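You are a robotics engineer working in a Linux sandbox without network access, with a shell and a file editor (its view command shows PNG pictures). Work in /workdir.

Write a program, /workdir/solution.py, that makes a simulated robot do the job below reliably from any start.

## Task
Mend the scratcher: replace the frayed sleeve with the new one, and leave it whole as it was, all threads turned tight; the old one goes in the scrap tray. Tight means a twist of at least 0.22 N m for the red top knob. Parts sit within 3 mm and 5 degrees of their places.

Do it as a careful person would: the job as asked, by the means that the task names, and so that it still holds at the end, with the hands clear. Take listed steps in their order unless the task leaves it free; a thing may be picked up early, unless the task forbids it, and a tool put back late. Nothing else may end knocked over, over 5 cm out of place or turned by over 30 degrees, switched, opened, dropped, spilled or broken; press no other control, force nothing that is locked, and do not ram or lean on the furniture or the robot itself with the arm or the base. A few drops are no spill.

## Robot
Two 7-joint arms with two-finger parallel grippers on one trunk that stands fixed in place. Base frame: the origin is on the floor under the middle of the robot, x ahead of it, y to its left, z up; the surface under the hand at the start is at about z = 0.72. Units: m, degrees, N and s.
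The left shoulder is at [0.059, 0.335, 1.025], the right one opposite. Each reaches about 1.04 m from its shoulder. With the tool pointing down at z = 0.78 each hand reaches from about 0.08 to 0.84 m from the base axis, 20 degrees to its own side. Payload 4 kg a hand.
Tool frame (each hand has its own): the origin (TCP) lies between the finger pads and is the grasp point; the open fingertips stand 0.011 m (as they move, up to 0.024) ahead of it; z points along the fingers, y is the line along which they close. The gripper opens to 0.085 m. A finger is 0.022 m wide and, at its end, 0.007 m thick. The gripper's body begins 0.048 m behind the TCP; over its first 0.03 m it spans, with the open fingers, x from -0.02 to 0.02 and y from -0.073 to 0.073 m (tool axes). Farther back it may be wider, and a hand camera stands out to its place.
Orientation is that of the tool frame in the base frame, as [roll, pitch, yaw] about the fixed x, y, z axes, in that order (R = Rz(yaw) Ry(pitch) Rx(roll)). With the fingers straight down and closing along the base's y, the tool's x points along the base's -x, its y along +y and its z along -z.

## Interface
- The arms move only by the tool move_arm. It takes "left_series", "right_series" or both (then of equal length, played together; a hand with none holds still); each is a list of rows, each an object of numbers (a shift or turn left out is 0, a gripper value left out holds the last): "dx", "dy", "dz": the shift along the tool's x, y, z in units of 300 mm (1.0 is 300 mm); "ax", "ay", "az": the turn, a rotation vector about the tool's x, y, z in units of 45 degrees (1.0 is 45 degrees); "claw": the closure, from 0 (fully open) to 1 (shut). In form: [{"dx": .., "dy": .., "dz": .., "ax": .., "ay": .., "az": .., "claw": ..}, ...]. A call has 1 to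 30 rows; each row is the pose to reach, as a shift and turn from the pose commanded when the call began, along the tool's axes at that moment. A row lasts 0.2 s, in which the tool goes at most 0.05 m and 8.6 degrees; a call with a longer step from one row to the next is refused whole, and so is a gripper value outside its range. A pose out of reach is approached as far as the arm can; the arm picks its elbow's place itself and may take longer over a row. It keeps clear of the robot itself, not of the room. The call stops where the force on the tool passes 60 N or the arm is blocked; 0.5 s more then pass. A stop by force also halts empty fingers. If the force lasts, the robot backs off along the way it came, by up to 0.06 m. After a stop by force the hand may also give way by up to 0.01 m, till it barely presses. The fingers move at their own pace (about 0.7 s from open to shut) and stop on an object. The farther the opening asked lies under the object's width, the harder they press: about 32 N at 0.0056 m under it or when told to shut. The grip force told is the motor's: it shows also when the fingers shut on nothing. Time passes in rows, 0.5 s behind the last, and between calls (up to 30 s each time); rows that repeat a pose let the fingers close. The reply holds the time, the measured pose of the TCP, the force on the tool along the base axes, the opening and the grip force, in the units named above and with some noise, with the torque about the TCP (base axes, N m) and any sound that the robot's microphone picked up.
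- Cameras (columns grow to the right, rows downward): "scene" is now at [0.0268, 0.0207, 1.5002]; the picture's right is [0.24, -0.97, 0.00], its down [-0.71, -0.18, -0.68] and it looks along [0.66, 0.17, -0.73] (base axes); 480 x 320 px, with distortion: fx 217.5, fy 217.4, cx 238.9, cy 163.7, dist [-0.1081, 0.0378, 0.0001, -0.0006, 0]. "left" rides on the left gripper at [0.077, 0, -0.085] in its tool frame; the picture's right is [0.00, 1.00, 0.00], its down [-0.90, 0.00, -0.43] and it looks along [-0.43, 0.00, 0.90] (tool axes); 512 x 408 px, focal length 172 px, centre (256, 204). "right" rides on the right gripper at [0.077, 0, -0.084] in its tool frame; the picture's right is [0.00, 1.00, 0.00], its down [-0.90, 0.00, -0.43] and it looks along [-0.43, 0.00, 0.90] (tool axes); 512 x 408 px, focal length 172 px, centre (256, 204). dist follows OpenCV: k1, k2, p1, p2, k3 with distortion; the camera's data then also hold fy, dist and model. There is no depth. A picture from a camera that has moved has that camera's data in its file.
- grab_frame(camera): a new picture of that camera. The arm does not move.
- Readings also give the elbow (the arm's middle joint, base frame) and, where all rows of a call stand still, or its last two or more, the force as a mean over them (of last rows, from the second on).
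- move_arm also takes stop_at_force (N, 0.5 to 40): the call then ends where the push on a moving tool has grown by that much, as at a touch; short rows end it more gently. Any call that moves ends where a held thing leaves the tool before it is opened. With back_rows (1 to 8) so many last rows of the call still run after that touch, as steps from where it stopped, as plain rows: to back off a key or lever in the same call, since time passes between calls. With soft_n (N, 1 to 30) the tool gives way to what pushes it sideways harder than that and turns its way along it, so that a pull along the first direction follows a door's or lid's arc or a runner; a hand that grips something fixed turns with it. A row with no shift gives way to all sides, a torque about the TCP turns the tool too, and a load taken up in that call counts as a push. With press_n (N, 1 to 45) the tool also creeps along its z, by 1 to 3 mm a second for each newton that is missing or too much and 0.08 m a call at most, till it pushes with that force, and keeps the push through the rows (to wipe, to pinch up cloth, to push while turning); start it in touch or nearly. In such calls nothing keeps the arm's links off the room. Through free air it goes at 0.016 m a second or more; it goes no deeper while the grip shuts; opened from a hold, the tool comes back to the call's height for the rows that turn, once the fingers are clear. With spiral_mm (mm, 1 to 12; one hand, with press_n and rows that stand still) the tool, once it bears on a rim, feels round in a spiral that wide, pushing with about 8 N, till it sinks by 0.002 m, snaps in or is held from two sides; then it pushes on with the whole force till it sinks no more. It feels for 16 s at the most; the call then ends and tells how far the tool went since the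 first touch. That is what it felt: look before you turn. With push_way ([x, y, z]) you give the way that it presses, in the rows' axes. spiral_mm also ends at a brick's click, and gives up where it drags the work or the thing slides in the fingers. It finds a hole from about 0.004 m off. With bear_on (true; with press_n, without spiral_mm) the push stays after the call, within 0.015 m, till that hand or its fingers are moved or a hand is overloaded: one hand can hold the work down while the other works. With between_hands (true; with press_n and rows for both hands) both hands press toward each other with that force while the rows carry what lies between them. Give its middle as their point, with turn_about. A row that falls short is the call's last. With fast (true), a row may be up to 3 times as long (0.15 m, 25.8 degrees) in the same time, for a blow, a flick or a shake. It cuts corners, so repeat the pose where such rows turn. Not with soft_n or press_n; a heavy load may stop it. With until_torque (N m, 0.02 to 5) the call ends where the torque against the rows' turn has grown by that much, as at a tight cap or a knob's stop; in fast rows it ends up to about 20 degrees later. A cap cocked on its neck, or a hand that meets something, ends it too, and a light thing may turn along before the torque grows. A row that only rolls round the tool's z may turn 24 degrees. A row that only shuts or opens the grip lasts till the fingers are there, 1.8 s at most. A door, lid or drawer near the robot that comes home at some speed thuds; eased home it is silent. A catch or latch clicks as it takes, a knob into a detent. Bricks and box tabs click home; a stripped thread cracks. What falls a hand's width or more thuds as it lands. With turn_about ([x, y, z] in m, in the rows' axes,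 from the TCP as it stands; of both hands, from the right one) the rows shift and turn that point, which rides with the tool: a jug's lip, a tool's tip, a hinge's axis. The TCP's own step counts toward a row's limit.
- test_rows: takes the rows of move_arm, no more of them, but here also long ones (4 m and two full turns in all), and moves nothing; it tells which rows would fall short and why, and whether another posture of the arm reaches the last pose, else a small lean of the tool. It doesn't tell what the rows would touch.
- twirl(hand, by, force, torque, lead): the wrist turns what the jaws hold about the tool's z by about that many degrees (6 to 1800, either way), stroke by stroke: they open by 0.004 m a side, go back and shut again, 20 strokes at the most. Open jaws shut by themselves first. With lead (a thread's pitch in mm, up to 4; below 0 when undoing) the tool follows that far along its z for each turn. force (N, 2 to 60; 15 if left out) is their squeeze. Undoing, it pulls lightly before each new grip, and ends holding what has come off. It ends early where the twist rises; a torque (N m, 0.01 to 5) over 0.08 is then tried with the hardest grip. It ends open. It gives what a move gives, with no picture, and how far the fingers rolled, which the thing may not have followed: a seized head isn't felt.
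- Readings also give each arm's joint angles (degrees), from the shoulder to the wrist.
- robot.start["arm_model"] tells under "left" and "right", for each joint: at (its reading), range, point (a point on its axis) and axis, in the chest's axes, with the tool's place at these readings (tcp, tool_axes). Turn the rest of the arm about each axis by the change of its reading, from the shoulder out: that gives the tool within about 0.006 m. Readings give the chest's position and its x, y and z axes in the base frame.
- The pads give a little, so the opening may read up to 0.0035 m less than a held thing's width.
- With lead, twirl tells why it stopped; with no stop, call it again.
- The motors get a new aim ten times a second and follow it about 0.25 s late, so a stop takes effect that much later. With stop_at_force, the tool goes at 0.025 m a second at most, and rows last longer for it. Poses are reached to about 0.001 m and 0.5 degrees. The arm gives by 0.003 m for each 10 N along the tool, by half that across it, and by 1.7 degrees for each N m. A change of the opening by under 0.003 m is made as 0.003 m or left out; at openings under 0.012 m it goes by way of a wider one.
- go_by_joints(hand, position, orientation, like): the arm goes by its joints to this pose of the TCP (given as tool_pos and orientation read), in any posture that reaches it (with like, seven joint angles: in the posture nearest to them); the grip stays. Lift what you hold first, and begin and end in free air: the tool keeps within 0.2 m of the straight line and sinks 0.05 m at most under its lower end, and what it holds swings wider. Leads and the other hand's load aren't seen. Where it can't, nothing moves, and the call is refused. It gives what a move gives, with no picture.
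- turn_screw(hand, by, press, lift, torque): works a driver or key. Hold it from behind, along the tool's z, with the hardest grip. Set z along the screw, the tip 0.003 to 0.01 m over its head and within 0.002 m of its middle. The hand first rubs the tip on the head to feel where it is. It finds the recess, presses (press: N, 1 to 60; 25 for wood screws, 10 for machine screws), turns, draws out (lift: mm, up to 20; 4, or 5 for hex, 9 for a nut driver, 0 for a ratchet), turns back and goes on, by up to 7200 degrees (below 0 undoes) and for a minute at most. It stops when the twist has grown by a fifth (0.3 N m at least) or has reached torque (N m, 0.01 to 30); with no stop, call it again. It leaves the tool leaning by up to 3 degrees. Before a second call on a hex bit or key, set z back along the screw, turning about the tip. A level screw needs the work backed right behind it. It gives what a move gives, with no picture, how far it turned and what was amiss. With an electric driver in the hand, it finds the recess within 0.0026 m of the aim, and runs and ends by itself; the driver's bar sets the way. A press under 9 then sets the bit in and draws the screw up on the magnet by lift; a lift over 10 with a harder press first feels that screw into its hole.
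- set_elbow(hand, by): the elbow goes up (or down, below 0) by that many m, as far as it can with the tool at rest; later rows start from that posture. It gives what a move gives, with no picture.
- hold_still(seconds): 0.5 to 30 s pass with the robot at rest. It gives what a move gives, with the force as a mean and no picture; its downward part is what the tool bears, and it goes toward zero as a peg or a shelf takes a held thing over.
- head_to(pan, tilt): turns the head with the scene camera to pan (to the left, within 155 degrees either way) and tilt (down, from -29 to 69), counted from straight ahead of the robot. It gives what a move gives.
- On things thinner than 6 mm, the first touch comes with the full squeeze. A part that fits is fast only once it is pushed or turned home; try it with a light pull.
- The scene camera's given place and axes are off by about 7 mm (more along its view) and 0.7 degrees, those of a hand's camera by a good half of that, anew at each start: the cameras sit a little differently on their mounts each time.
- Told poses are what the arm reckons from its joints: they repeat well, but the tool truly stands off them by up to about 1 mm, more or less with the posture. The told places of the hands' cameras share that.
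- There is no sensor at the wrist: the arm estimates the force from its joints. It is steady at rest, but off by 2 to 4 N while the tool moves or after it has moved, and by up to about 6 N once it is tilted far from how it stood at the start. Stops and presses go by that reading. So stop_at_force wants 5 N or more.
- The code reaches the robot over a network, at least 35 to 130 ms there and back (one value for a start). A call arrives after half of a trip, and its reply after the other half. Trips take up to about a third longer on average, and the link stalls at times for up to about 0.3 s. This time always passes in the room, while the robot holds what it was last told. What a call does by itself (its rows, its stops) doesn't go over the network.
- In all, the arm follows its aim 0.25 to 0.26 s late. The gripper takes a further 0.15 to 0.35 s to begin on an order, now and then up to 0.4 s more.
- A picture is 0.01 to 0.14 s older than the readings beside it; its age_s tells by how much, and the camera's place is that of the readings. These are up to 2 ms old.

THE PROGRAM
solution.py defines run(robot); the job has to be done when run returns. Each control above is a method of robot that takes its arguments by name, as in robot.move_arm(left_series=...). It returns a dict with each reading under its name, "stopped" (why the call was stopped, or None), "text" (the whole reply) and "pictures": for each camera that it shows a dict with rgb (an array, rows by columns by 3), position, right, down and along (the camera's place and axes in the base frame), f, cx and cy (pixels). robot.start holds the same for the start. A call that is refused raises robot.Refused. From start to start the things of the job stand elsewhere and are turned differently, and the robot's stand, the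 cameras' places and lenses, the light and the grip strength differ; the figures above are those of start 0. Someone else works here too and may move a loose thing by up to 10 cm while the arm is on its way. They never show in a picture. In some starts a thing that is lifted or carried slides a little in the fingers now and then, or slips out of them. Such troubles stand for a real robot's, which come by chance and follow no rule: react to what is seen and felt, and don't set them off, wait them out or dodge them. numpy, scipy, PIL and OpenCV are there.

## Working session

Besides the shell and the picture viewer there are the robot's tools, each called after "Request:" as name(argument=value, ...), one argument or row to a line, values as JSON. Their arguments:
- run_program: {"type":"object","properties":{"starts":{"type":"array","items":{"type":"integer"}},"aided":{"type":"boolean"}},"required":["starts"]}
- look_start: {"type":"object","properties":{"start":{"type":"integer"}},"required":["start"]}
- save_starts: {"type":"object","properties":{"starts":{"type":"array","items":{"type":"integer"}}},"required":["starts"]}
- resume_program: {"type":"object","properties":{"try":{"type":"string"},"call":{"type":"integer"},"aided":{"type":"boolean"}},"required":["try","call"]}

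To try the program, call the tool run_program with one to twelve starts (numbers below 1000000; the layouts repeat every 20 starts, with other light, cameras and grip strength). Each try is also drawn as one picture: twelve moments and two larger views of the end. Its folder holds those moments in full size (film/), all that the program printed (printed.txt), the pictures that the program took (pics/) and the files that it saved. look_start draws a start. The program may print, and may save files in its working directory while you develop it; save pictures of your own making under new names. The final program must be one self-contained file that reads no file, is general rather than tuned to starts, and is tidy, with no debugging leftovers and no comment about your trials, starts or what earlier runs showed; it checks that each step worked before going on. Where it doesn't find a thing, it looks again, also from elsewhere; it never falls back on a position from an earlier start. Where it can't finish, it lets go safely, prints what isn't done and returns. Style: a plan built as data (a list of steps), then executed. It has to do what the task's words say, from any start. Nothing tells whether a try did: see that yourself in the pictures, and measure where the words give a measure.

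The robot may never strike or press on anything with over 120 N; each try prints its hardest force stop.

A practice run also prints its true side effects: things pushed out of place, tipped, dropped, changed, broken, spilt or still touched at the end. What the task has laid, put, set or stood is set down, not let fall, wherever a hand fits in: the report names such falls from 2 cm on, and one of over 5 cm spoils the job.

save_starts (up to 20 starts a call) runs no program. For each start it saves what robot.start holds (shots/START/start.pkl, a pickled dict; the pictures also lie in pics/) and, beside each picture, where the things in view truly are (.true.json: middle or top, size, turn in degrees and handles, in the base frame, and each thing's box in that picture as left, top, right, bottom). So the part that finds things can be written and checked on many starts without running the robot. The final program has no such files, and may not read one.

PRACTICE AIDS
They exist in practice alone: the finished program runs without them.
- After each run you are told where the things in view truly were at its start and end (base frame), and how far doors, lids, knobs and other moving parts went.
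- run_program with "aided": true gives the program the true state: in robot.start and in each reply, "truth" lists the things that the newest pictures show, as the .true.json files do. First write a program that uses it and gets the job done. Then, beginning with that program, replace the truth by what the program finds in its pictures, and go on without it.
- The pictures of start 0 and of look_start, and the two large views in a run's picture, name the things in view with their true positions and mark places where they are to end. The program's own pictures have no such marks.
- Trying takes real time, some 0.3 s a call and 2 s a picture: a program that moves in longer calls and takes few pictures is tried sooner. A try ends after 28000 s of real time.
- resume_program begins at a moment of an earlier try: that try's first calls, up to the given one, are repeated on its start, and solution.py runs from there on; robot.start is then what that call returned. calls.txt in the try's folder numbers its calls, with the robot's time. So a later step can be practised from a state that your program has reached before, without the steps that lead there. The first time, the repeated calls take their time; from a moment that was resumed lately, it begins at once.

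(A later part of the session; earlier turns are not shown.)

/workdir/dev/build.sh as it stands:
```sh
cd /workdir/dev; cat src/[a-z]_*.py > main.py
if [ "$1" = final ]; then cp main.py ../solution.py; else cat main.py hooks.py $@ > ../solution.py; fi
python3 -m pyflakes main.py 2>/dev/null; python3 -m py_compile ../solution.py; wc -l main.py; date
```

```bash
cd /workdir && cat dev/src/e_job.py
```

```text
# ---------------------------------------------------------------- the job

class Job:
    """The steps of the plan, and the looking and handling that they are made of."""

    def __init__(self, robot):
        self.link = Link(robot)
        self.arms = {side: Arm(self.link, side) for side in ('left', 'right')}
        self.scene = Scene(list(self.arms.values()))
        self.parts = self.scene.parts
        self.head_error = np.zeros(3)

    def use(self, arm):
        """Send the other arm to rest."""
        for other in self.arms.values():
            if other is not arm:
                other.rest()
        return arm

    def nearest_arm(self, point):
        return self.use(min(self.arms.values(), key=lambda arm: arm.distance(point) + 0.08 * arm.resting))

    # -- looking

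    def post_has_moved(self):
        """Check the scratcher's place with the head camera."""
        plate = find_plate(self.link.look('scene'), self.scene.post + self.head_error, 0.13)
        if plate and apart(plate[0] - self.head_error, self.scene.post) > 0.012:
            self.scene.move_post(plate[0] - self.head_error, plate[1])
            return True
        return False

    def see_post(self, arm, part):
        """Measure the post with the empty hand, turned as it will be when it brings the part."""
        scene = self.scene
        for back in (0.11, 0.11, 0.16, 0.07):
            seat = scene.seat(part)
            position, rotation = grasp(part, seat, scene.heading_for(arm, part, seat), scene.tilt_for(arm, part))
            arm.travel(at_height(position - rotation.apply(UP) * back, HIGH - 0.02), rotation)
            plate = find_plate(arm.look(), scene.post, 0.12)
            if not plate:
                self.post_has_moved()
                continue
            scene.move_post(*plate[:2])
            if apart(plate[0], seat) < 0.01:
                return
        raise Trouble('the post is not to be seen')

    def track(self, arm, part):
        """Measure a part anew with the hand camera; tells how far it is from where it was thought."""
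        view, before, scene = arm.look(), part.centre, self.scene
        if part.is_ball:
            found = find_ball(view, part, before, 0.12, self.possible(part))
            if found and part.place != 'post' and abs(found.centre[2] - before[2]) < 0.02:
                sight = found.centre - view.eye
                found.centre = view.eye + sight * (before[2] - view.eye[2]) / sight[2]
        elif part.axis[2] > 0.98:
            found = find_standing(view, part, before, 0.12, self.possible(part))
        else:
            found = Sighting(*fit_part(view, part, before, part.axis, (0.003, 0.003, 0.002, 3, 3, 3), (6, 4, 3, 2)))
            found = found if found.score > 0.3 else None
        if part.place == 'post':
            plate = find_plate(view, found.centre if found else scene.post, 0.02 if found else 0.12)
            if plate and not found and not part.is_ball:
                centre, _, share = fit_part(view, part, at_height(plate[0], before[2]), UP, (0.001, 0.001, 0, 0, 0, 0))
                found = Sighting(centre, UP, share) if share > 0.4 else None
            if plate and found and apart(plate[0], found.centre) > 0.012:
                found = None
            elif found:
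                scene.move_post(found.centre, plate and plate[1])
        if not found:
            part.place = 'unknown'
            raise Trouble(f'the {part.name} is not where it was')
        part.centre = found.centre
        return norm(part.centre - before)

    def track_load(self, arm):
        """Measure how the part sits in the fingers."""
        part, view = arm.load, arm.look()
        centre, axis = arm.load_pose()
        if part.is_ball:
            found = find_ball(view, part, centre, 0.02)
            centre = found and found.centre
        else:
            centre, axis, share = fit_part(view, part, centre, axis, (0.004, 0.004, 0.004, 4, 4, 0), (8, 5, 3, 2, 2))
            centre = centre if share > 0.4 else None
        if centre is None:
            raise Trouble(f'the {part.name} does not sit in the fingers as it should')
        arm.note_load(part, centre, axis)

    def possible(self, part, refuted=()):
        """A test of whether the part can be at a place: over the table, and where nothing else is."""
        scene = self.scene
        taken = [other.centre for other in scene.loose(part)] + list(refuted)
        if part.place != 'post':
            taken.append(scene.post)

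        def allowed(points):
            good = (scene.on_map(scene.inland, points) > 0) & (scene.on_map(scene.clutter, points) > 0)
            for point in taken:
                good = good & (apart(points, point) > 0.028)
            return good
        return allowed if part.place != 'post' else anywhere

    def view_from_above(self, arm, part, point, ahead=0.03, aside=0.0, lowest=HIGH):
        """A picture straight down, with `point` so far ahead and aside, from as low as is safe."""
        heading = arm.heading(point, min(arm.easy_swing(point), 60))
        rotation = attitude(heading, 25)
        position = point - level(heading) * ahead - level(heading + 90) * aside - rotation.apply(CAMERA)
        for _ in range(40):
            if arm.reaches(at_height(position, HIGH), rotation):
                break
            position = position + unit(at_height(arm.shoulder, position[2]) - position) * 0.01
        z = next((z for z in np.arange(lowest, HIGH, 0.03) if arm.reaches(at_height(position, z), rotation)
                  and self.scene.room([(at_height(position, z), rotation)], part) > 0.03), HIGH)
        arm.travel(at_height(position, z), rotation)
        return arm.look()

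    def spot(self, view, part, near, within, refuted=()):
        """The best sighting of a part, standing or lying, on the table or on the plate."""
        scene, allowed = self.scene, self.possible(part, refuted)
        if part.is_ball:
            return find_ball(view, part, at_height(near, TABLE + 0.03), within,
                             lambda centre: allowed(centre) and abs(centre[2] - scene.ground(centre) - 0.02) < 0.03)
        found = []
        for ground in (TABLE, PLATE_TOP) if scene.plate_gap(near) < within else (TABLE,):
            def there(points, on_plate=ground > TABLE):
                return allowed(points) & ((scene.plate_gap(points) == 0) == on_plate)
            found.append(find_standing(view, part, at_height(near, ground + part.below), within, there))
            if part.above > 0.02:
                found.append(find_lying(view, part, at_height(near, ground + part.radius), within, there))
        return max(filter(None, found), key=lambda sighting: sighting.score, default=None)

    def inspect(self, part, near):
        """Look closely from above at how a part lies; tells whether it is there."""
        arm = self.nearest_arm(near)
        if part.is_ball:
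            views = [self.view_from_above(arm, part, near, *offset, TABLE + 0.1)
                     for offset in ((0.11, 0), (0.02, 0.11), (0.02, -0.11), (-0.045, 0))]
            found = knob_pose(views, part, near)
            if found and found.centre[2] - self.scene.ground(found.centre) < 0.019 and found.axis[2] > 0:
                found.axis = UP
            if found:
                found.centre[2] = self.scene.ground(found.centre) + min(part.depth(found.axis), 0.0235)
        else:
            found = self.spot(self.view_from_above(arm, part, near, lowest=TABLE + 0.14), part, near, 0.05)
        if found:
            part.place, part.centre, part.axis = 'table', found.centre, found.axis * np.sign(
                1 if part.is_ball else found.axis[2] + 1e-9)
        return bool(found)

    def find_on_post(self, part):
        """See whether a part is on the post, at its seat or caught on top."""
        arm = self.nearest_arm(self.scene.post)
        self.see_post(arm, part)
        view, seat = arm.look(), self.scene.seat(part)
        if part.is_ball:
            found = [find_ball(view, part, seat, 0.01)]
        else:
            found = [find_standing(view, part, at_height(seat, z), 0.007) for z in (part.seat, POST_TOP + part.below)]
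        found = max(filter(None, found), key=lambda sighting: sighting.score, default=None)
        if found:
            part.place, part.centre, part.axis = 'post', found.centre, UP
        return bool(found)

    def search(self, part):
        """Look for a part: first about where it was last, then all over the table."""
        stations = [np.array([x, y, TABLE]) for y in (-0.35, 0.0, 0.35) for x in (0.68, 0.42)]
        last = part.centre
        if last is not None:
            if apart(last, self.scene.post) < 0.025 and self.find_on_post(part):
                return
            stations = [last] + sorted(stations, key=lambda station: apart(station, last))
        refuted = []
        for station in stations:
            view = self.view_from_above(self.nearest_arm(station), part, station, 0.08)
            for _ in range(2):
                found = self.spot(view, part, station, 0.33, refuted)
                if not found:
                    break
                if self.inspect(part, found.centre):
                    return
                refuted.append(found.centre)
        if last is None or not self.find_on_post(part):
            raise Trouble(f'the {part.name} is nowhere to be seen')

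    # -- handling

    def reach_round(self, arm, part):
        """Bring the open fingers round a standing part, looking at it again at each stage."""
        scene = self.scene
        arm.open()
        for _ in range(5):
            heading, tilt = scene.heading_for(arm, part, part.centre), scene.tilt_for(arm, part)
            arm.travel(*way_in(*grasp(part, part.centre, heading, tilt))[0])
            if self.track(arm, part) > 0.02:
                continue
            near = way_in(*grasp(part, part.centre, heading, tilt))[1]
            if norm(near[0] - arm.aim[0]) > 0.03:
                arm.creep(near)
                if self.track(arm, part) > 0.012:
                    continue
            arm.creep(grasp(part, part.centre, heading, tilt))
            moved = self.track(arm, part)
            if moved < 0.008:
                if moved > (0.0008 if part.is_ball else 0.002):
                    arm.creep(grasp(part, part.centre, heading, tilt))
                return
        raise Trouble(f'the {part.name} does not stay in its place')

    @staticmethod
    def close_on(arm, part):
        """Close the fingers, which centres the part between them, and check that it is there."""
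        width = arm.grip(2 * part.radius - 0.009)
        if abs(width - 2 * part.radius) > 0.005:
            raise Trouble(f'the fingers missed the {part.name}')
        arm.note_load(part, part.centre, part.axis)
        arm.load_centre[1] = arm.load_axis[1] = 0.0
        arm.load_axis = unit(arm.load_axis)

    def lift_off_post(self, arm):
        """Draw the held part up till it is clear of the stud, if it is round the post."""
        for _ in range(3):
            centre, axis = arm.load_pose()
            rise = STUD_TOP + 0.012 + arm.load.depth(axis) - centre[2]
            if rise < 0.004 or apart(centre, self.scene.post) > 0.03:
                return
            arm.creep(arm.shifted(UP * rise))
            self.track_load(arm)

    def carry(self, arm, centre, rotation, berth=0.0):
        """Bring the held part over a place, keeping as low as the things on the way allow."""
        self.lift_off_post(arm)
        start = arm.aim
        end = at_height(arm.placing(centre, rotation)[0], start[0][2]), rotation
        line = [start] + arm.between(start, end, 0.025)
        heights = self.scene.carrying_heights(arm, line, berth)
        poses = [start]
        for step in range(len(line) - 1):
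            z = max(heights[step:step + 2])
            if abs(z - poses[-1][0][2]) > 0.01:
                poses.append((at_height(line[step][0], z), line[step][1]))
            poses.append((at_height(line[step + 1][0], z), line[step + 1][1]))
        arm.move(*poses[1:], pace=0.028)

    def hover(self, arm, centre):
        """Bring the held part over a place, turned as it is best set down."""
        part, tilt = arm.load, settling(arm.load, arm.load_axis)[1]
        self.carry(arm, centre, attitude(self.scene.heading_for(arm, part, centre, tilt), tilt))

    def let_go(self, arm, place):
        part, arm.load = arm.load, None
        part.place, (part.centre, part.axis) = place, arm.load_pose()
        arm.open()
        arm.move(way_in(*arm.aim)[1], pace=0.02)

    def set_down(self, arm, centre, place='table'):
        """Lower the held part till it rests at a place, let go, and see how it stays."""
        part, ground = arm.load, self.scene.ground(centre)
        if apart(arm.load_pose()[0], centre) > 0.005 or abs(arm.load_pose()[1][2]) < 0.99:
            self.hover(arm, centre)
        resting = ground + part.depth(arm.load_pose()[1])
        if not arm.lower(arm.load_pose()[0][2] - resting + 0.015) or arm.load_pose()[0][2] > resting + 0.018:
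            raise Trouble(f'the {part.name} did not come to rest at the expected height')
        self.let_go(arm, place)
        if part.axis[2] > 0.98:
            part.centre, part.axis = at_height(part.centre, ground + part.below), UP
            self.track(arm, part)
        elif not self.inspect(part, part.centre):
            part.place = 'unknown'

    def right_up(self, part, taker):
        """Take a fallen or awkwardly placed part from above, and set it down better."""
        ways = [(*way, arm) for arm in self.arms.values() for way in self.scene.ways_to_right(arm, part)]
        if not ways:
            raise Trouble(f'no hand gets at the {part.name}')
        _, offset, rotation, part.axis, arm = min(ways, key=lambda way: way[0])
        self.use(arm).open()
        arm.travel(at_height(part.centre + offset, HIGH - 0.02), rotation)
        arm.creep((part.centre + offset + UP * 0.05, rotation))
        if self.track(arm, part) > 0.01:
            return
        arm.creep((part.centre + offset, rotation))
        self.close_on(arm, part)
        self.set_down(arm, self.scene.free_spot(arm, part, part.centre, taker))

    def make_ready(self, part, goal=None, sides=('left', 'right')):
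        """See to it that a part stands where an arm can take it, on to `goal`; returns that arm."""
        scene, arms = self.scene, [self.arms[side] for side in sides]
        for _ in range(8):
            if part.place == 'unknown':
                self.search(part)
            stands = part.axis[2] > 0.98 and (part.place == 'post' or scene.plate_gap(part.centre) > 0)
            arm = stands and scene.best_arm(part, [part.centre] + [goal] * (goal is not None), arms)
            if arm:
                return self.use(arm)
            if part.place == 'post':
                break
            self.right_up(part, min(arms, key=lambda each: each.distance(scene.post if goal is None else goal)))
        raise Trouble(f'the {part.name} cannot be got hold of')

    def bring_over_post(self, arm, part):
        """Take a part and hold it upright just above the stud."""
        scene = self.scene
        self.see_post(arm, part)
        self.reach_round(arm, part)
        self.close_on(arm, part)
        seat = scene.seat(part)
        rotation = attitude(scene.heading_for(arm, part, seat), scene.tilt_for(arm, part))
        self.carry(arm, seat, rotation, berth=0.09)
        self.track_load(arm)
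        if lean_of(rotation.apply(arm.load_axis)) > 10:
            raise Trouble(f'the {part.name} has turned in the fingers')
        arm.move(arm.placing(at_height(seat, STUD_TOP + 0.008 + part.below), arm.upright(rotation)))
        if self.post_has_moved():
            raise Trouble('the scratcher has been moved')

    # -- the knob's thread

    @staticmethod
    def pinch(arm, width):
        if abs(arm.grip(width) - 0.047) > 0.004:
            raise Trouble('the fingers missed the knob')

    def loosen(self, arm, knob, turns):
        """Turn the knob anticlockwise in strokes, following it up its thread."""
        left = turns * 360
        while left > 1:
            arm.revolve(knob.centre, -min(arm.room_to_turn(knob.centre, -1), left))
            self.pinch(arm, HARD_PINCH)
            angle = min(arm.room_to_turn(knob.centre, 1), left)
            rise = min(angle / 360 * PITCH, knob.seat + THREAD_TURNS * PITCH - knob.centre[2])
            if angle < min(left, 20) or arm.revolve(knob.centre, angle, rise):
                raise Trouble('the hand cannot turn the knob')
            knob.centre = knob.centre + UP * rise
            left -= angle
            arm.grip(LOOSE_PINCH)

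    def turn_down(self, arm, knob, width, most=360, rewind=True, **options):
        """One clockwise stroke; returns its angle and the twist that the knob bore at its end."""
        if rewind and arm.room_to_turn(knob.centre, -1) < most:
            arm.revolve(knob.centre, arm.room_to_turn(knob.centre, 1))
        self.pinch(arm, width)
        angle = min(most, arm.room_to_turn(knob.centre, -1))
        drop = np.clip(knob.centre[2] - knob.seat, 0, angle / 360 * PITCH)
        arm.revolve(knob.centre, -angle, -drop, **options)
        knob.centre = knob.centre - UP * drop
        loaded = arm.steady_torque()
        arm.grip(LOOSE_PINCH)
        return angle, loaded - arm.steady_torque()

    @staticmethod
    def unwind(arm, centre):
        """Turn the open hand back to its easy heading."""
        if lean_of(arm.aim[1].apply(-UP)) < 5:
            arm.revolve(centre, arm.sign * (arm.swing(*arm.aim) - arm.easy_swing(centre)))

    def seat_knob(self, arm, knob):
        """Set the knob on the stud, and give it a first turn before letting go."""
        self.bring_over_post(arm, knob)
        arm.revolve(arm.load_pose()[0], arm.room_to_turn(arm.load_pose()[0], 1) / 2)
        arm.move(arm.placing(at_height(self.scene.post, arm.load_pose()[0][2]), arm.aim[1]))
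        arm.lower(0.03, 5.0)
        for _ in range(3):
            self.track_load(arm)
            if abs(arm.load_pose()[0][2] - (knob.seat + THREAD_TURNS * PITCH)) < 0.0022:
                break
            arm.feel_down(6, 4)
        else:
            raise Trouble('the knob does not find the stud')
        knob.place, knob.centre, arm.load = 'post', arm.load_pose()[0], None
        self.turn_down(arm, knob, HARD_PINCH, rewind=False, press_n=4, push_way=arm.aim[1].inv().apply(-UP).tolist())

    # -- the steps of the plan

    def survey(self):
        """Find the scratcher and the tray with the head camera, and map the table."""
        self.stand_clear()
        for pan, tilt in ((0, 52), (20, 48), (-20, 48), (0, 40), (0, 64)):
            self.link.call('head_to', pan=pan, tilt=tilt)
            view = self.link.look('scene')
            plate = find_plate(view, np.array([0.55, 0.0]), 0.45)
            tray = find_tray(view, np.array([0.55, 0.2]), 0.6)
            if plate and tray:
                self.scene.move_post(*plate[:2])
                self.scene.tray, self.scene.tray_heading = tray[:2]
                self.scene.draw_map(view)
                return
        raise Trouble('the scratcher or the scrap tray is not to be seen')

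    def calibrate(self, side):
        """Work out a hand camera's mounting error from several views of the knob."""
        arm, knob, scene = self.use(self.arms[side]), self.parts['knob'], self.scene
        views = [(0, 60, 0, 0.17), (0, 65, 0, 0.075), (-25, 35, -75, 0.07), (-25, 35, 75, 0.07), (-25, 45, 0, 0.07)]
        if scene.tilt_for(arm, knob) == 0:
            views += [(85, 0, 0, 0.048), (-85, 0, 0, 0.048)]
        sightings = []
        for change, tilt, roll, back in views:
            swing = arm.easy_swing(knob.centre) * (tilt > 0) + change
            rotation = attitude(arm.heading(knob.centre, swing), tilt, roll)
            position = at_height(knob.centre, knob.seat) - rotation.apply(UP * back) + UP * 0.025 * (tilt > 0)
            if not arm.reaches(position, rotation):
                continue
            arm.move((position, rotation))
            view = self.link.look(side)
            found = find_ball(view, knob, knob.centre, 0.13)
            if not found:
                raise Trouble('the knob is not to be seen')
            if apart(found.centre, knob.centre) > 0.02 and sightings:
                scene.move_post(found.centre)
                raise Trouble('the scratcher has been moved')
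            scene.move_post(found.centre)
            sightings.append((view, found.centre))
        if len(sightings) < 4:
            raise Trouble(f'the {side} camera got too few views of the knob')
        mount, centre, miss = fit_mount(sightings, knob.seat)
        if miss > 0.002:
            raise Trouble(f'the views of the {side} camera disagree')
        arm.mount = mount
        scene.move_post(centre)
        arm.rest()
        plate = find_plate(self.link.look('scene'), centre, 0.04)
        if plate and apart(plate[0], centre) < 0.03:
            self.head_error = plate[0] - scene.post

    def locate(self, name):
        self.search(self.parts[name])

    def unscrew(self, name):
        """Unscrew the knob and stand it on the table."""
        knob = self.parts[name]
        arm = self.make_ready(knob)
        if knob.place != 'post':
            return
        self.reach_round(arm, knob)
        turns = THREAD_TURNS + 0.6 - max(0.0, knob.centre[2] - knob.seat - 0.001) / PITCH
        for _ in range(4):
            arm.grip(LOOSE_PINCH)
            self.loosen(arm, knob, turns)
            self.unwind(arm, knob.centre)
            self.close_on(arm, knob)
            seated = arm.aim
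            if not arm.try_move(arm.shifted(UP * 0.016), pace=0.003, stop_at_force=7):
                self.set_down(arm, self.scene.free_spot(arm, knob, self.scene.post))
                return
            arm.load, knob.place, turns = None, 'post', 1.5
            arm.move(seated)
        raise Trouble('the knob does not come off')

    def put_aside(self, name):
        """Draw a part off the post and stand it on the table."""
        part = self.parts[name]
        arm = self.make_ready(part)
        if part.place == 'post':
            self.reach_round(arm, part)
            self.close_on(arm, part)
            self.set_down(arm, self.scene.free_spot(arm, part, self.scene.post))
            self.make_ready(part)

    def scrap(self, name):
        """Draw a part off the post and set it down in the tray."""
        part, scene = self.parts[name], self.scene

        def see_tray():
            tray = find_tray(self.link.look('scene'), scene.tray, 0.15)
            if tray:
                scene.tray, scene.tray_heading = tray[0] - self.head_error, tray[1]

        def in_tray():
            see_tray()
            return box_gap(part.centre, scene.tray, scene.tray_heading, np.subtract(TRAY_HALF, 0.018)) == 0

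        if part.place == 'unknown':
            self.search(part)
        if not in_tray():
            arm = self.make_ready(part, scene.tray + UP * part.below,
                                  [min(self.arms.values(), key=lambda each: each.distance(scene.tray)).side])
            self.reach_round(arm, part)
            self.close_on(arm, part)
            self.hover(arm, scene.tray + UP * part.below)
            see_tray()
            self.set_down(arm, scene.tray + UP * part.below)
            if part.place == 'unknown' or not in_tray():
                raise Trouble(f'the {part.name} is not in the tray')
        part.place = 'tray'

    def slide_on(self, name):
        """Put a sleeve or the collar over the post, and lower it on to its seat."""
        part = self.parts[name]
        arm = self.make_ready(part, self.scene.seat(part))
        if part.place == 'post' and part.centre[2] < part.seat + 0.003:
            return
        self.bring_over_post(arm, part)
        for _ in range(4):
            touched = arm.lower(max(arm.load_pose()[0][2] - part.seat, 0) + 0.008, 7.0)
            if touched and arm.load_pose()[0][2] < part.seat + 0.004:
                break
            arm.feel_down(10, 5)
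        if abs(arm.load_pose()[0][2] - part.seat) > 0.006:
            raise Trouble(f'the {part.name} does not go down to its seat')
        self.let_go(arm, 'post')
        part.centre, part.axis = at_height(part.centre, part.seat), UP
        self.track(arm, part)

    def screw_on(self, name):
        """Set the knob on the stud, run it down, and turn it tight."""
        knob = self.parts[name]
        if knob.place == 'table' and not self.inspect(knob, knob.centre):
            knob.place = 'unknown'
        arm = self.make_ready(knob, self.scene.seat(knob))
        if knob.place == 'post':
            self.reach_round(arm, knob)
            arm.grip(LOOSE_PINCH)
        else:
            self.seat_knob(arm, knob)
        turned = twist = 0.0
        while twist < 0.8 * TIGHT and turned < (THREAD_TURNS + 2) * 360:
            angle, twist = self.turn_down(arm, knob, LIGHT_PINCH)
            print('twist', round(twist, 2), round(turned))
            turned += max(angle, 30)
        for _ in range(4):
            if twist > 1.5 * TIGHT:
                break
            _, twist = self.turn_down(arm, knob, HARD_PINCH, 25, step=1.5, until_torque=0.4)
            print('nip', round(twist, 2))
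        self.unwind(arm, knob.centre)
        arm.open()
        arm.move(way_in(*arm.aim)[1])
        self.track(arm, knob)
        if knob.centre[2] > knob.seat + 0.002:
            self.unscrew(name)
            raise Trouble('the knob did not run down its thread')
        if twist < 1.2 * TIGHT:
            raise Trouble('the knob is not tight yet')

    def stand_clear(self):
        for arm in self.arms.values():
            arm.rest()

    def recover(self):
        """Put down what is held, take the hands out of the things and see where the scratcher is."""
        for arm in self.arms.values():
            if arm.load:
                self.set_down(arm, self.scene.free_spot(arm, arm.load, arm.load_pose()[0]))
            if not arm.resting:
                arm.open()
                if arm.aim[0][2] < HIGH - 0.025:
                    arm.creep((at_height(arm.aim[0], HIGH - 0.02), arm.aim[1]))
        if self.scene.post is not None:
            self.post_has_moved()


PLAN = [
    ('find the scratcher and the tray', Job.survey, ()),
    ('calibrate the left camera', Job.calibrate, ('left',)),
    ('calibrate the right camera', Job.calibrate, ('right',)),
    ('find the new sleeve', Job.locate, ('new',)),
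    ('unscrew the knob', Job.unscrew, ('knob',)),
    ('take off the blue sleeve', Job.put_aside, ('blue',)),
    ('take off the collar', Job.put_aside, ('collar',)),
    ('put the frayed sleeve in the scrap tray', Job.scrap, ('frayed',)),
    ('put on the new sleeve', Job.slide_on, ('new',)),
    ('put the collar back', Job.slide_on, ('collar',)),
    ('put the blue sleeve back', Job.slide_on, ('blue',)),
    ('screw the knob on tight', Job.screw_on, ('knob',)),
    ('take the hands away', Job.stand_clear, ()),
]
TRIES = 5


def attempt(job, action, arguments):
    """Do one step, trying again after trouble; tells whether it got done."""
    for _ in range(TRIES):
        try:
            action(job, *arguments)
            return True
        except Trouble as trouble:
            print(f'  {trouble}')
        for _ in range(TRIES):
            try:
                job.recover()
                break
            except Trouble as trouble:
                print(f'  {trouble}')
    return False


def run(robot):
    job = Job(robot)
    for number, (title, action, arguments) in enumerate(PLAN):
        print(title)
        if not attempt(job, action, arguments):
            attempt(job, Job.stand_clear, ())
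            print('Not done: ' + '; '.join(step[0] for step in PLAN[number:]) + '.')
            return
    print('The scratcher is mended.')
```

```bash
cd /workdir && sh dev/build.sh && nproc && free -g | head -2
```

```text
1539 main.py
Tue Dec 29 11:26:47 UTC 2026
2
               total        used        free      shared  buff/cache   available
Mem:               3           0           3           0           0           3
```

Request:
run_program(
  starts=[0,1,2,3,12,19],
  aided=true,
)

```text
start 0: the program ran to its end; ended at 639 s after 272 calls; force stops 0; side effects: none; picture: runs/017_start0/film.png
truly, at the start (base frame, m): scratcher base middle [0.654, 0.107, 0.822], turned -96.0 degrees; new sleeve middle [0.711, -0.093, 0.759], turned 14.0 degrees; wooden collar middle [0.654, 0.107, 0.827], turned -96.0 degrees; blue sleeve middle [0.654, 0.107, 0.873], turned -96.0 degrees; red top knob middle [0.654, 0.107, 0.932], turned -96.0 degrees; frayed sleeve middle [0.654, 0.107, 0.781], turned -96.0 degrees; claw scrap top [0.64, 0.46, 0.724], turned -90.0 degrees
truly, at the end (base frame, m): scratcher base middle [0.654, 0.106, 0.822], turned -96.0 degrees; new sleeve middle [0.654, 0.107, 0.781], turned 30.0 degrees; wooden collar middle [0.655, 0.107, 0.827], turned -99.0 degrees; blue sleeve middle [0.654, 0.107, 0.873], turned -98.0 degrees; red top knob middle [0.654, 0.106, 0.932], turned -19.0 degrees; frayed sleeve middle [0.631, 0.452, 0.763], turned -71.0 degrees; claw scrap top [0.64, 0.46, 0.724], turned -90.0 degrees; scrap tray middle [0.64, 0.46, 0.737], turned -90.0 degrees
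[272] The scratcher is mended.

start 1: the program ran to its end; ended at 415 s after 190 calls; force stops 0; side effects: none; picture: runs/017_start1/film.png
truly, at the start (base frame, m): scratcher base middle [0.586, -0.154, 0.822], turned -93.0 degrees; new sleeve middle [0.77, -0.335, 0.759], turned -7.0 degrees; wooden collar middle [0.586, -0.154, 0.827], turned -93.0 degrees; blue sleeve middle [0.586, -0.154, 0.873], turned -93.0 degrees; red top knob middle [0.586, -0.154, 0.932], turned -93.0 degrees; frayed sleeve middle [0.586, -0.154, 0.781], turned -93.0 degrees; claw scrap top [0.59, 0.31, 0.724], turned -90.0 degrees
truly, at the end (base frame, m): scratcher base middle [0.586, -0.154, 0.822], turned -93.0 degrees; new sleeve middle [0.77, -0.335, 0.759], turned -7.0 degrees; wooden collar middle [0.639, -0.452, 0.727], turned -129.0 degrees; blue sleeve middle [0.501, 0.049, 0.759], turned -75.0 degrees; red top knob middle [0.54, -0.351, 0.74], turned -107.0 degrees; frayed sleeve middle [0.586, -0.155, 0.781], turned -102.0 degrees; claw scrap top [0.59, 0.31, 0.724], turned -90.0 degrees; scrap tray middle [0.59, 0.31, 0.737], turned -90.0 degrees
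[127]   the frayed sleeve slipped out of the left hand
[146]   the frayed sleeve is not where it was
[158]   the frayed sleeve is not where it was
[170]   the frayed sleeve is not where it was
[188]   the frayed sleeve is not where it was
[190] Not done: put the frayed sleeve in the scrap tray; put on the new sleeve; put the collar back; put the blue sleeve back; screw the knob on tight; take the hands away.

start 2: the program ran to its end; ended at 1114 s after 513 calls; force stops 0; side effects: none; picture: runs/017_start2/film.png
truly, at the start (base frame, m): scratcher base middle [0.594, -0.037, 0.822], turned -147.0 degrees; new sleeve middle [0.764, -0.548, 0.759], turned -162.0 degrees; wooden collar middle [0.594, -0.037, 0.827], turned -147.0 degrees; blue sleeve middle [0.594, -0.037, 0.873], turned -147.0 degrees; red top knob middle [0.594, -0.037, 0.932], turned -147.0 degrees; frayed sleeve middle [0.594, -0.037, 0.781], turned -147.0 degrees; claw scrap top [0.69, 0.31, 0.724], turned -90.0 degrees
truly, at the end (base frame, m): scratcher base middle [0.593, -0.037, 0.822], turned -151.0 degrees; new sleeve middle [0.593, -0.037, 0.781], turned -132.0 degrees; wooden collar middle [0.593, -0.038, 0.827], turned -161.0 degrees; blue sleeve middle [0.593, -0.037, 0.873], turned -165.0 degrees; red top knob middle [0.593, -0.037, 0.932], turned 168.0 degrees; frayed sleeve middle [0.682, 0.309, 0.763], turned -120.0 degrees; claw scrap top [0.69, 0.31, 0.724], turned -90.0 degrees; scrap tray middle [0.69, 0.31, 0.737], turned -90.0 degrees
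[153]   the new sleeve is not where it was
[175]   the new sleeve slipped out of the right hand
[233]   the red knob slipped out of the right hand
[385]   the knob is not tight yet
[458]   the knob is not tight yet
[495]   the knob is not tight yet
[513] The scratcher is mended.

start 3: the program ran to its end; ended at 1116 s after 558 calls; force stops 0; side effects: none; picture: runs/017_start3/film.png
truly, at the start (base frame, m): scratcher base middle [0.552, -0.104, 0.822], turned -76.0 degrees; new sleeve middle [0.8, -0.128, 0.759], turned 134.0 degrees; wooden collar middle [0.552, -0.104, 0.827], turned -76.0 degrees; blue sleeve middle [0.552, -0.104, 0.873], turned -76.0 degrees; red top knob middle [0.552, -0.104, 0.932], turned -76.0 degrees; frayed sleeve middle [0.552, -0.104, 0.781], turned -76.0 degrees; claw scrap top [0.64, 0.36, 0.724], turned -90.0 degrees
truly, at the end (base frame, m): scratcher base middle [0.55, -0.107, 0.822], turned -89.0 degrees; new sleeve middle [0.55, -0.106, 0.781], turned 144.0 degrees; wooden collar middle [0.55, -0.106, 0.827], turned -90.0 degrees; blue sleeve middle [0.55, -0.106, 0.873], turned -61.0 degrees; red top knob middle [0.55, -0.107, 0.932], turned -66.0 degrees; frayed sleeve middle [0.629, 0.363, 0.763], turned -38.0 degrees; claw scrap top [0.64, 0.36, 0.724], turned -90.0 degrees; scrap tray middle [0.64, 0.36, 0.737], turned -90.0 degrees
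[105]   the blue sleeve is not where it was
[155]   the new sleeve is not where it was
[202]   the blue sleeve is not where it was
[342]   the knob is not tight yet
[391]   the knob is not tight yet
[428]   the knob is not tight yet
[465]   the knob is not tight yet
[556]   the knob is not tight yet
[558] Not done: screw the knob on tight; take the hands away.

start 12: the program ran to its end; ended at 771 s after 342 calls; force stops 0; side effects: claw blue is still touched; picture: runs/017_start12/film.png
truly, at the start (base frame, m): scratcher base middle [0.355, -0.129, 0.822], turned -88.0 degrees; new sleeve middle [0.457, -0.381, 0.759], turned 128.0 degrees; wooden collar middle [0.355, -0.129, 0.827], turned -88.0 degrees; blue sleeve middle [0.355, -0.129, 0.873], turned -88.0 degrees; red top knob middle [0.355, -0.129, 0.932], turned -88.0 degrees; frayed sleeve middle [0.355, -0.129, 0.781], turned -88.0 degrees; claw scrap top [0.49, 0.31, 0.724], turned -90.0 degrees; leaflet middle [0.719, 0.232, 0.853], turned -78.0 degrees
truly, at the end (base frame, m): scratcher base middle [0.357, -0.131, 0.822], turned -86.0 degrees; new sleeve middle [0.356, -0.13, 0.781], turned -179.0 degrees; wooden collar middle [0.356, -0.13, 0.827], turned -53.0 degrees; blue sleeve middle [0.445, -0.425, 1.089], turned -116.0 degrees; red top knob middle [0.54, -0.091, 0.74], turned -122.0 degrees; frayed sleeve middle [0.479, 0.307, 0.763], turned -57.0 degrees; claw scrap top [0.49, 0.31, 0.724], turned -90.0 degrees; scrap tray middle [0.49, 0.31, 0.737], turned -90.0 degrees; leaflet middle [0.719, 0.232, 0.853], turned -78.0 degrees
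[152]   the new sleeve is not where it was
[166]   the new sleeve is not where it was
[212]   the wooden collar does not go down to its seat
[214]   the wooden collar does not sit in the fingers as it should
[252]   the blue sleeve slipped out of the right hand
[279]   the blue sleeve does not go down to its seat
[281]   the blue sleeve does not sit in the fingers as it should
[283]   the blue sleeve did not come to rest at the expected height
[284]   the blue sleeve did not come to rest at the expected height
[285]   the blue sleeve did not come to rest at the expected height
[286]   the blue sleeve did not come to rest at the expected height
[298]   the post is not to be seen
[300]   the blue sleeve did not come to rest at the expected height
[301]   the blue sleeve did not come to rest at the expected height
[302]   the blue sleeve did not come to rest at the expected height
[303]   the blue sleeve did not come to rest at the expected height
[304]   the blue sleeve did not come to rest at the expected height
[316]   the post is not to be seen
[318]   the blue sleeve did not come to rest at the expected height
[319]   the blue sleeve did not come to rest at the expected height
[320]   the blue sleeve did not come to rest at the expected height
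[321]   the blue sleeve did not come to rest at the expected height
[322]   the blue sleeve did not come to rest at the expected height
[334]   the post is not to be seen
[336]   the blue sleeve did not come to rest at the expected height
[337]   the blue sleeve did not come to rest at the expected height
[338]   the blue sleeve did not come to rest at the expected height
[339]   the blue sleeve did not come to rest at the expected height
[340]   the blue sleeve did not come to rest at the expected height
[342] Not done: put the blue sleeve back; screw the knob on tight; take the hands away.

start 19: the program ran to its end; ended at 1186 s after 537 calls; force stops 0; side effects: none; picture: runs/017_start19/film.png
truly, at the start (base frame, m): scratcher base middle [0.682, -0.061, 0.822], turned -13.0 degrees; new sleeve middle [0.755, -0.272, 0.759], turned 109.0 degrees; wooden collar middle [0.682, -0.061, 0.827], turned -13.0 degrees; blue sleeve middle [0.682, -0.061, 0.873], turned -13.0 degrees; red top knob middle [0.682, -0.061, 0.932], turned -13.0 degrees; frayed sleeve middle [0.682, -0.061, 0.781], turned -13.0 degrees; claw scrap top [0.64, 0.36, 0.724], turned -90.0 degrees
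truly, at the end (base frame, m): scratcher base middle [0.681, -0.06, 0.822], turned -12.0 degrees; new sleeve middle [0.681, -0.059, 0.781], turned 131.0 degrees; wooden collar middle [0.682, -0.06, 0.827], turned -11.0 degrees; blue sleeve middle [0.681, -0.06, 0.873], turned -11.0 degrees; red top knob middle [0.599, -0.252, 0.74], turned -15.0 degrees; frayed sleeve middle [0.64, 0.355, 0.763], turned 16.0 degrees; claw scrap top [0.64, 0.36, 0.724], turned -90.0 degrees; scrap tray middle [0.64, 0.36, 0.737], turned -90.0 degrees
[363]   the hand cannot turn the knob
[441]   the knob did not run down its thread
[466]   the scratcher has been moved
[496]   the scratcher has been moved
[526]   the scratcher has been moved
[537] Not done: screw the knob on tight; take the hands away.
```

```bash
cd /workdir && ls runs | tail -8 && sed -n '/screw the knob on/,$p' runs/017_start0/log.txt | cut -c1-230
```

```text
016_start19
016_start7
017_start0
017_start1
017_start12
017_start19
017_start2
017_start3
[188 438s] ## screw the knob on tight
[189 441s]  mv _call2 l 15 [0.5186, 0.4077, 0.8199] F [3.9, 0.7, 1.0] Tz -0.07 w 0.0851 0.0 J [-26, 37, -1, 109, -42, 38, 116] ez 1.36  
[191 445s]  mv _call2 l 14 [0.4777, 0.2712, 0.8207] F [2.5, 0.6, 0.2] Tz 0.12 w 0.0851 0.0 J [-17, 32, -12, 124, -51, 21, 110] ez 1.38  
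[193 449s]  mv _call2 l 16 [0.6605, 0.3954, 0.8197] F [3.3, 2.1, 1.4] Tz -0.17 w 0.0851 0.0 J [-18, 48, 1, 82, -34, 48, 97] ez 1.3  
[195 452s]  mv _call2 l 14 [0.6065, 0.2807, 0.8201] F [2.5, 1.1, 1.1] Tz -0.06 w 0.0851 0.1 J [-9, 41, -3, 99, -38, 34, 93] ez 1.34  
[196 452s]  see knob_pose red knob (0.5 -0.7 -0.2) -0.06 lean 32/0 h 57
[197 456s]  mv _call2 l 11 [0.6528, 0.1085, 0.9748] F [-0.6, -0.7, 1.8] Tz 0.04 w 0.0851 0.0 J [24, 49, 9, 44, -7, 88, 47] ez 1.3  
[198 456s]  see plate hand (1.6 1.1) 0.72 0.53
[199 458s]  mv _call2 l 7 [0.5991, 0.2896, 0.9741] F [2.2, 2.9, 1.4] Tz 0.01 w 0.0851 0.0 J [11, 35, 12, 72, -7, 74, 57] ez 1.37  
[200 458s]  see find_ball red knob (1.4 -0.5 -1.3) 1.00 lean 0/0 h 0
[201 466s]  mv _call2 l 19 [0.601, 0.2894, 0.7848] F [2.5, 0.7, 3.0] Tz 0.26 w 0.0851 0.1 J [10, 48, 10, 85, -10, 48, 60] ez 1.31  
[202 466s]  see find_ball red knob (0.4 -0.8 -0.7) 1.00 lean 0/0 h 0
[203 469s]  mv _call2 l 5 [0.5998, 0.2896, 0.7423] F [0.0, 0.0, 5.6] Tz 0.13 w 0.0851 0.1 J [9, 52, 9, 86, -11, 43, 60] ez 1.28  
[204 469s]  see find_ball red knob (0.5 -1.4 -0.3) 0.98 lean 0/0 h 0
[205 470s]  mv _call2 l 1 [0.5999, 0.289, 0.7429] F [0.5, 1.4, 3.7] Tz 0.07 w 0.0477 31.5 J [10, 52, 10, 86, -11, 42, 60] ez 1.28  
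[206 474s]  mv _call2 l 16 [0.6561, 0.1067, 0.9586] F [0.4, 0.8, -0.6] Tz 0.03 w 0.0474 30.0 J [24, 50, 10, 45, -8, 85, 47] ez 1.29   load err (1.0 -1.2 -0.8) tilt 1 est 0.1
[207 474s]  see find_ball red knob (1.1 -0.8 -0.0) 0.92 lean 0/1 h 0
[207 474s]  see load red knob change (-0.9 -0.6 -0.2) err (1.1 -0.8 -0.0) lean 0.1 true 1
[208 475s]  mv _call2 l 1 [0.6569, 0.1077, 0.9545] F [0.0, 0.0, 0.6] Tz 0.1 w 0.0474 30.5 J [24, 50, 10, 45, -8, 85, 47] ez 1.29   load err (-0.1 -1.8 -0.1) tilt 1 est 0.1
[209 475s]  see plate head (-6.5 -6.1) 0.70 0.68
[210 478s]  mv _call2 l 5 [0.6565, 0.1074, 0.9549] F [-0.1, 0.5, 0.0] Tz 0.19 w 0.0474 30.4 J [38, 56, 54, 46, -42, 92, -39] ez 1.26   load err (2.2 -0.4 -0.7) tilt 0 est 0.4
[211 479s]  mv _call2 l 1 [0.6554, 0.1075, 0.9554] F [0.6, 0.5, 1.7] Tz 0.11 w 0.0474 30.1 J [38, 56, 54, 47, -42, 92, -39] ez 1.26   load err (2.1 -0.3 -1.2) tilt 0 est 0.3
[212 480s]  mv _call2 l 7 [0.6556, 0.1071, 0.942] F [0.6, 0.9, 4.0] Tz 0.04 w 0.0474 30.2 J [38, 56, 54, 48, -42, 90, -38] ez 1.26 stopped in row 5 (left hand): the force on the tool changed by as much as was asked; the c  load er
[213 480s]  see find_ball red knob (1.5 -0.3 0.3) 0.93 lean 0/0 h 0
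[213 480s]  see load red knob change (-0.8 -0.6 0.9) err (1.5 -0.3 0.3) lean 0.3 true 0
[214 481s]  mv _call2 l 1 [0.6556, 0.1071, 0.942] F [3.4, -0.8, 3.4] Tz 0.07 w 0.0474 30.6 J [38, 56, 54, 49, -42, 90, -38] ez 1.26  
[215 487s]  mv _call2 l 10 [0.654, 0.1066, 0.9414] F [-0.8, -3.1, 2.2] Tz 0.21 w 0.0474 30.4 J [22, 50, 5, 48, -4, 82, 162] ez 1.29  
[217 490s]  mv _call2 l 1 [0.6549, 0.1079, 0.9398] F [0.9, -1.6, 1.1] Tz 0.09 w 0.064 0.1 J [22, 50, 5, 48, -4, 82, 162] ez 1.29  
[219 497s]  mv _call2 l 14 [0.6552, 0.1079, 0.9395] F [0.6, 0.0, 1.5] Tz 0.0 w 0.064 0.1 J [41, 59, 65, 49, -51, 93, -137] ez 1.24  
[220 498s]  mv _call2 l 1 [0.6542, 0.1069, 0.9407] F [-2.5, -1.1, 3.4] Tz 0.02 w 0.0464 16.6 J [41, 59, 65, 49, -51, 93, -137] ez 1.24  
[221 504s]  mv _call2 l 14 [0.6543, 0.1066, 0.9395] F [-3.5, -1.3, 2.7] Tz 0.09 w 0.0464 16.5 J [4, 59, -56, 47, 46, 90, 140] ez 1.25  
[223 507s]  mv _call2 l 1 [0.6543, 0.1066, 0.9395] F [0.9, 1.7, 1.0] Tz 0.06 w 0.0643 0.0 J [4, 59, -56, 47, 46, 90, 141] ez 1.24  
[224 508s] ## twist 0.06 0
[225 514s]  mv _call2 l 14 [0.6551, 0.1078, 0.9389] F [-0.3, 0.4, 1.0] Tz 0.13 w 0.0643 0.2 J [38, 56, 53, 49, -42, 89, -140] ez 1.26  
[226 515s]  mv _call2 l 1 [0.6544, 0.107, 0.9389] F [-2.5, -0.8, 1.5] Tz 0.16 w 0.0477 16.9 J [38, 56, 53, 49, -41, 89, -140] ez 1.26  
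[227 521s]  mv _call2 l 14 [0.6547, 0.1065, 0.938] F [0.1, -2.2, 2.1] Tz 0.08 w 0.0477 17.8 J [4, 59, -56, 47, 46, 90, 141] ez 1.24  
[229 523s]  mv _call2 l 1 [0.6552, 0.1081, 0.9382] F [1.6, 1.5, 1.6] Tz 0.03 w 0.0643 0.2 J [4, 59, -56, 47, 45, 90, 140] ez 1.24  
[230 524s] ## twist 0.05 320
[231 530s]  mv _call2 l 14 [0.655, 0.108, 0.9374] F [-0.6, 0.3, 1.9] Tz 0.09 w 0.0643 0.1 J [39, 56, 54, 50, -42, 89, -140] ez 1.26  
[232 531s]  mv _call2 l 1 [0.6541, 0.1071, 0.9383] F [-2.2, 0.2, 2.4] Tz 0.03 w 0.0474 17.4 J [39, 56, 54, 50, -42, 89, -140] ez 1.26  
[233 537s]  mv _call2 l 14 [0.6545, 0.1066, 0.9371] F [-1.5, 0.4, 2.2] Tz 0.13 w 0.0474 16.9 J [3, 59, -56, 47, 46, 89, 141] ez 1.24  
[235 539s]  mv _call2 l 1 [0.6555, 0.1083, 0.9362] F [-0.9, 1.8, 1.8] Tz 0.03 w 0.0643 0.1 J [3, 59, -56, 47, 45, 89, 140] ez 1.24  
[236 540s] ## twist 0.09 640
[237 546s]  mv _call2 l 14 [0.6549, 0.1076, 0.937] F [1.3, 1.3, 1.6] Tz 0.04 w 0.0643 0.0 J [39, 56, 55, 50, -43, 89, -140] ez 1.25  
[238 548s]  mv _call2 l 1 [0.6543, 0.107, 0.937] F [-1.0, 1.2, 1.8] Tz 0.05 w 0.0461 17.9 J [39, 56, 55, 50, -43, 90, -139] ez 1.25  
[239 553s]  mv _call2 l 14 [0.6546, 0.1066, 0.9361] F [-3.6, -1.4, 2.8] Tz -0.02 w 0.0461 17.5 J [2, 62, -63, 47, 52, 92, 138] ez 1.23  
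[241 556s]  mv _call2 l 1 [0.6546, 0.1066, 0.9361] F [0.2, 0.6, 2.5] Tz -0.06 w 0.0643 0.1 J [2, 62, -63, 47, 52, 92, 138] ez 1.23  
[242 558s] ## twist 0.02 960
[243 563s]  mv _call2 l 14 [0.6553, 0.1077, 0.9359] F [1.5, 1.5, 3.4] Tz 0.13 w 0.0643 0.1 J [39, 57, 56, 50, -43, 90, -140] ez 1.25  
[244 565s]  mv _call2 l 1 [0.6541, 0.107, 0.9359] F [-0.3, 1.7, 2.9] Tz 0.08 w 0.0477 17.0 J [39, 57, 55, 50, -43, 90, -139] ez 1.25  
[245 570s]  mv _call2 l 14 [0.6545, 0.1065, 0.9349] F [-2.2, -3.1, 1.6] Tz 0.14 w 0.0477 17.5 J [2, 62, -63, 47, 52, 92, 138] ez 1.23  
[247 573s]  mv _call2 l 1 [0.6553, 0.108, 0.9345] F [1.4, -1.8, 2.5] Tz 0.08 w 0.0643 0.1 J [2, 62, -63, 47, 52, 92, 138] ez 1.23  
[248 574s] ## twist 0.05 1280
[249 580s]  mv _call2 l 14 [0.655, 0.1085, 0.9345] F [-1.8, 0.5, 2.2] Tz 0.06 w 0.0643 0.1 J [39, 57, 56, 50, -44, 89, -139] ez 1.25  
[250 581s]  mv _call2 l 1 [0.654, 0.1072, 0.9344] F [-3.4, -1.3, 3.2] Tz 0.08 w 0.0477 18.0 J [39, 57, 56, 50, -43, 89, -139] ez 1.25  
[251 587s]  mv _call2 l 14 [0.6543, 0.1065, 0.9335] F [-1.9, -1.9, 0.7] Tz 0.18 w 0.0474 17.0 J [2, 62, -63, 47, 52, 92, 138] ez 1.23  
[253 589s]  mv _call2 l 1 [0.6557, 0.1078, 0.9336] F [1.2, -0.6, 1.7] Tz 0.18 w 0.0643 0.1 J [2, 62, -63, 47, 52, 92, 138] ez 1.23  
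[254 590s] ## twist -0.05 1600
[255 596s]  mv _call2 l 14 [0.655, 0.1083, 0.9337] F [0.2, 1.7, 0.2] Tz 0.06 w 0.0643 0.1 J [39, 57, 56, 50, -44, 89, -139] ez 1.25  
[256 598s]  mv _call2 l 1 [0.6542, 0.1071, 0.9338] F [-3.3, 1.2, 0.7] Tz 0.01 w 0.0461 17.6 J [39, 57, 56, 50, -44, 89, -139] ez 1.25  
[257 604s]  mv _call2 l 14 [0.6551, 0.1067, 0.9337] F [-0.7, -3.3, 3.0] Tz 0.45 w 0.0467 18.0 J [2, 62, -63, 47, 51, 91, 138] ez 1.23  
[259 606s]  mv _call2 l 1 [0.6551, 0.1087, 0.9327] F [0.1, 0.8, 1.6] Tz 0.19 w 0.0646 0.2 J [2, 62, -62, 47, 52, 92, 138] ez 1.23  
[260 607s] ## twist 0.18 1920
[261 613s]  mv _call2 l 14 [0.6555, 0.1078, 0.9335] F [-0.8, 0.3, 1.4] Tz 0.08 w 0.0646 0.0 J [39, 57, 56, 50, -44, 89, -139] ez 1.25  
[262 615s]  mv _call2 l 1 [0.6545, 0.1068, 0.9333] F [-4.3, -1.4, 0.9] Tz 0.02 w 0.0477 31.0 J [39, 57, 56, 50, -44, 89, -139] ez 1.25  
[263 620s]  mv _call2 l 17 [0.6545, 0.107, 0.9335] F [-1.8, -1.4, 4.9] Tz 0.5 w 0.0461 27.4 J [38, 56, 51, 50, -40, 88, -116] ez 1.26  
[265 623s]  mv _call2 l 1 [0.6546, 0.107, 0.9334] F [0.9, 0.7, 2.6] Tz 0.11 w 0.064 0.0 J [38, 56, 51, 50, -40, 88, -116] ez 1.26  
[266 624s] ## nip 0.35
[267 628s]  mv _call2 l 8 [0.6549, 0.1077, 0.9324] F [-0.4, 1.2, 2.5] Tz -0.02 w 0.064 0.0 J [4, 59, -53, 48, 43, 88, 24] ez 1.25  
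[268 629s]  mv _call2 l 1 [0.6548, 0.1082, 0.9327] F [-0.2, -0.9, 2.9] Tz 0.05 w 0.0851 0.0 J [4, 59, -54, 48, 45, 89, 24] ez 1.25  
[269 630s]  mv _call2 l 2 [0.6546, 0.1077, 0.975] F [1.8, -0.1, 0.6] Tz 0.0 w 0.0851 0.1 J [6, 57, -54, 42, 43, 94, 26] ez 1.26  
[270 630s]  see find_ball red knob (1.0 -0.8 -0.4) 1.00 lean 0/0 h 0
[270 630s]  see plate hand (1.3 0.7) 0.61 0.47
[270 630s] ## take the hands away
[271 633s]  mv _call2 l 12 [0.4505, 0.4204, 1.0796] F [2.6, 0.6, 0.4] Tz -0.06 w 0.0851 0.1 J [-90, 34, -94, 97, 18, 67, 41] ez 1.38  
[272 639s] ## The scratcher is mended.
```

View /workdir/runs/017_start0/film.png

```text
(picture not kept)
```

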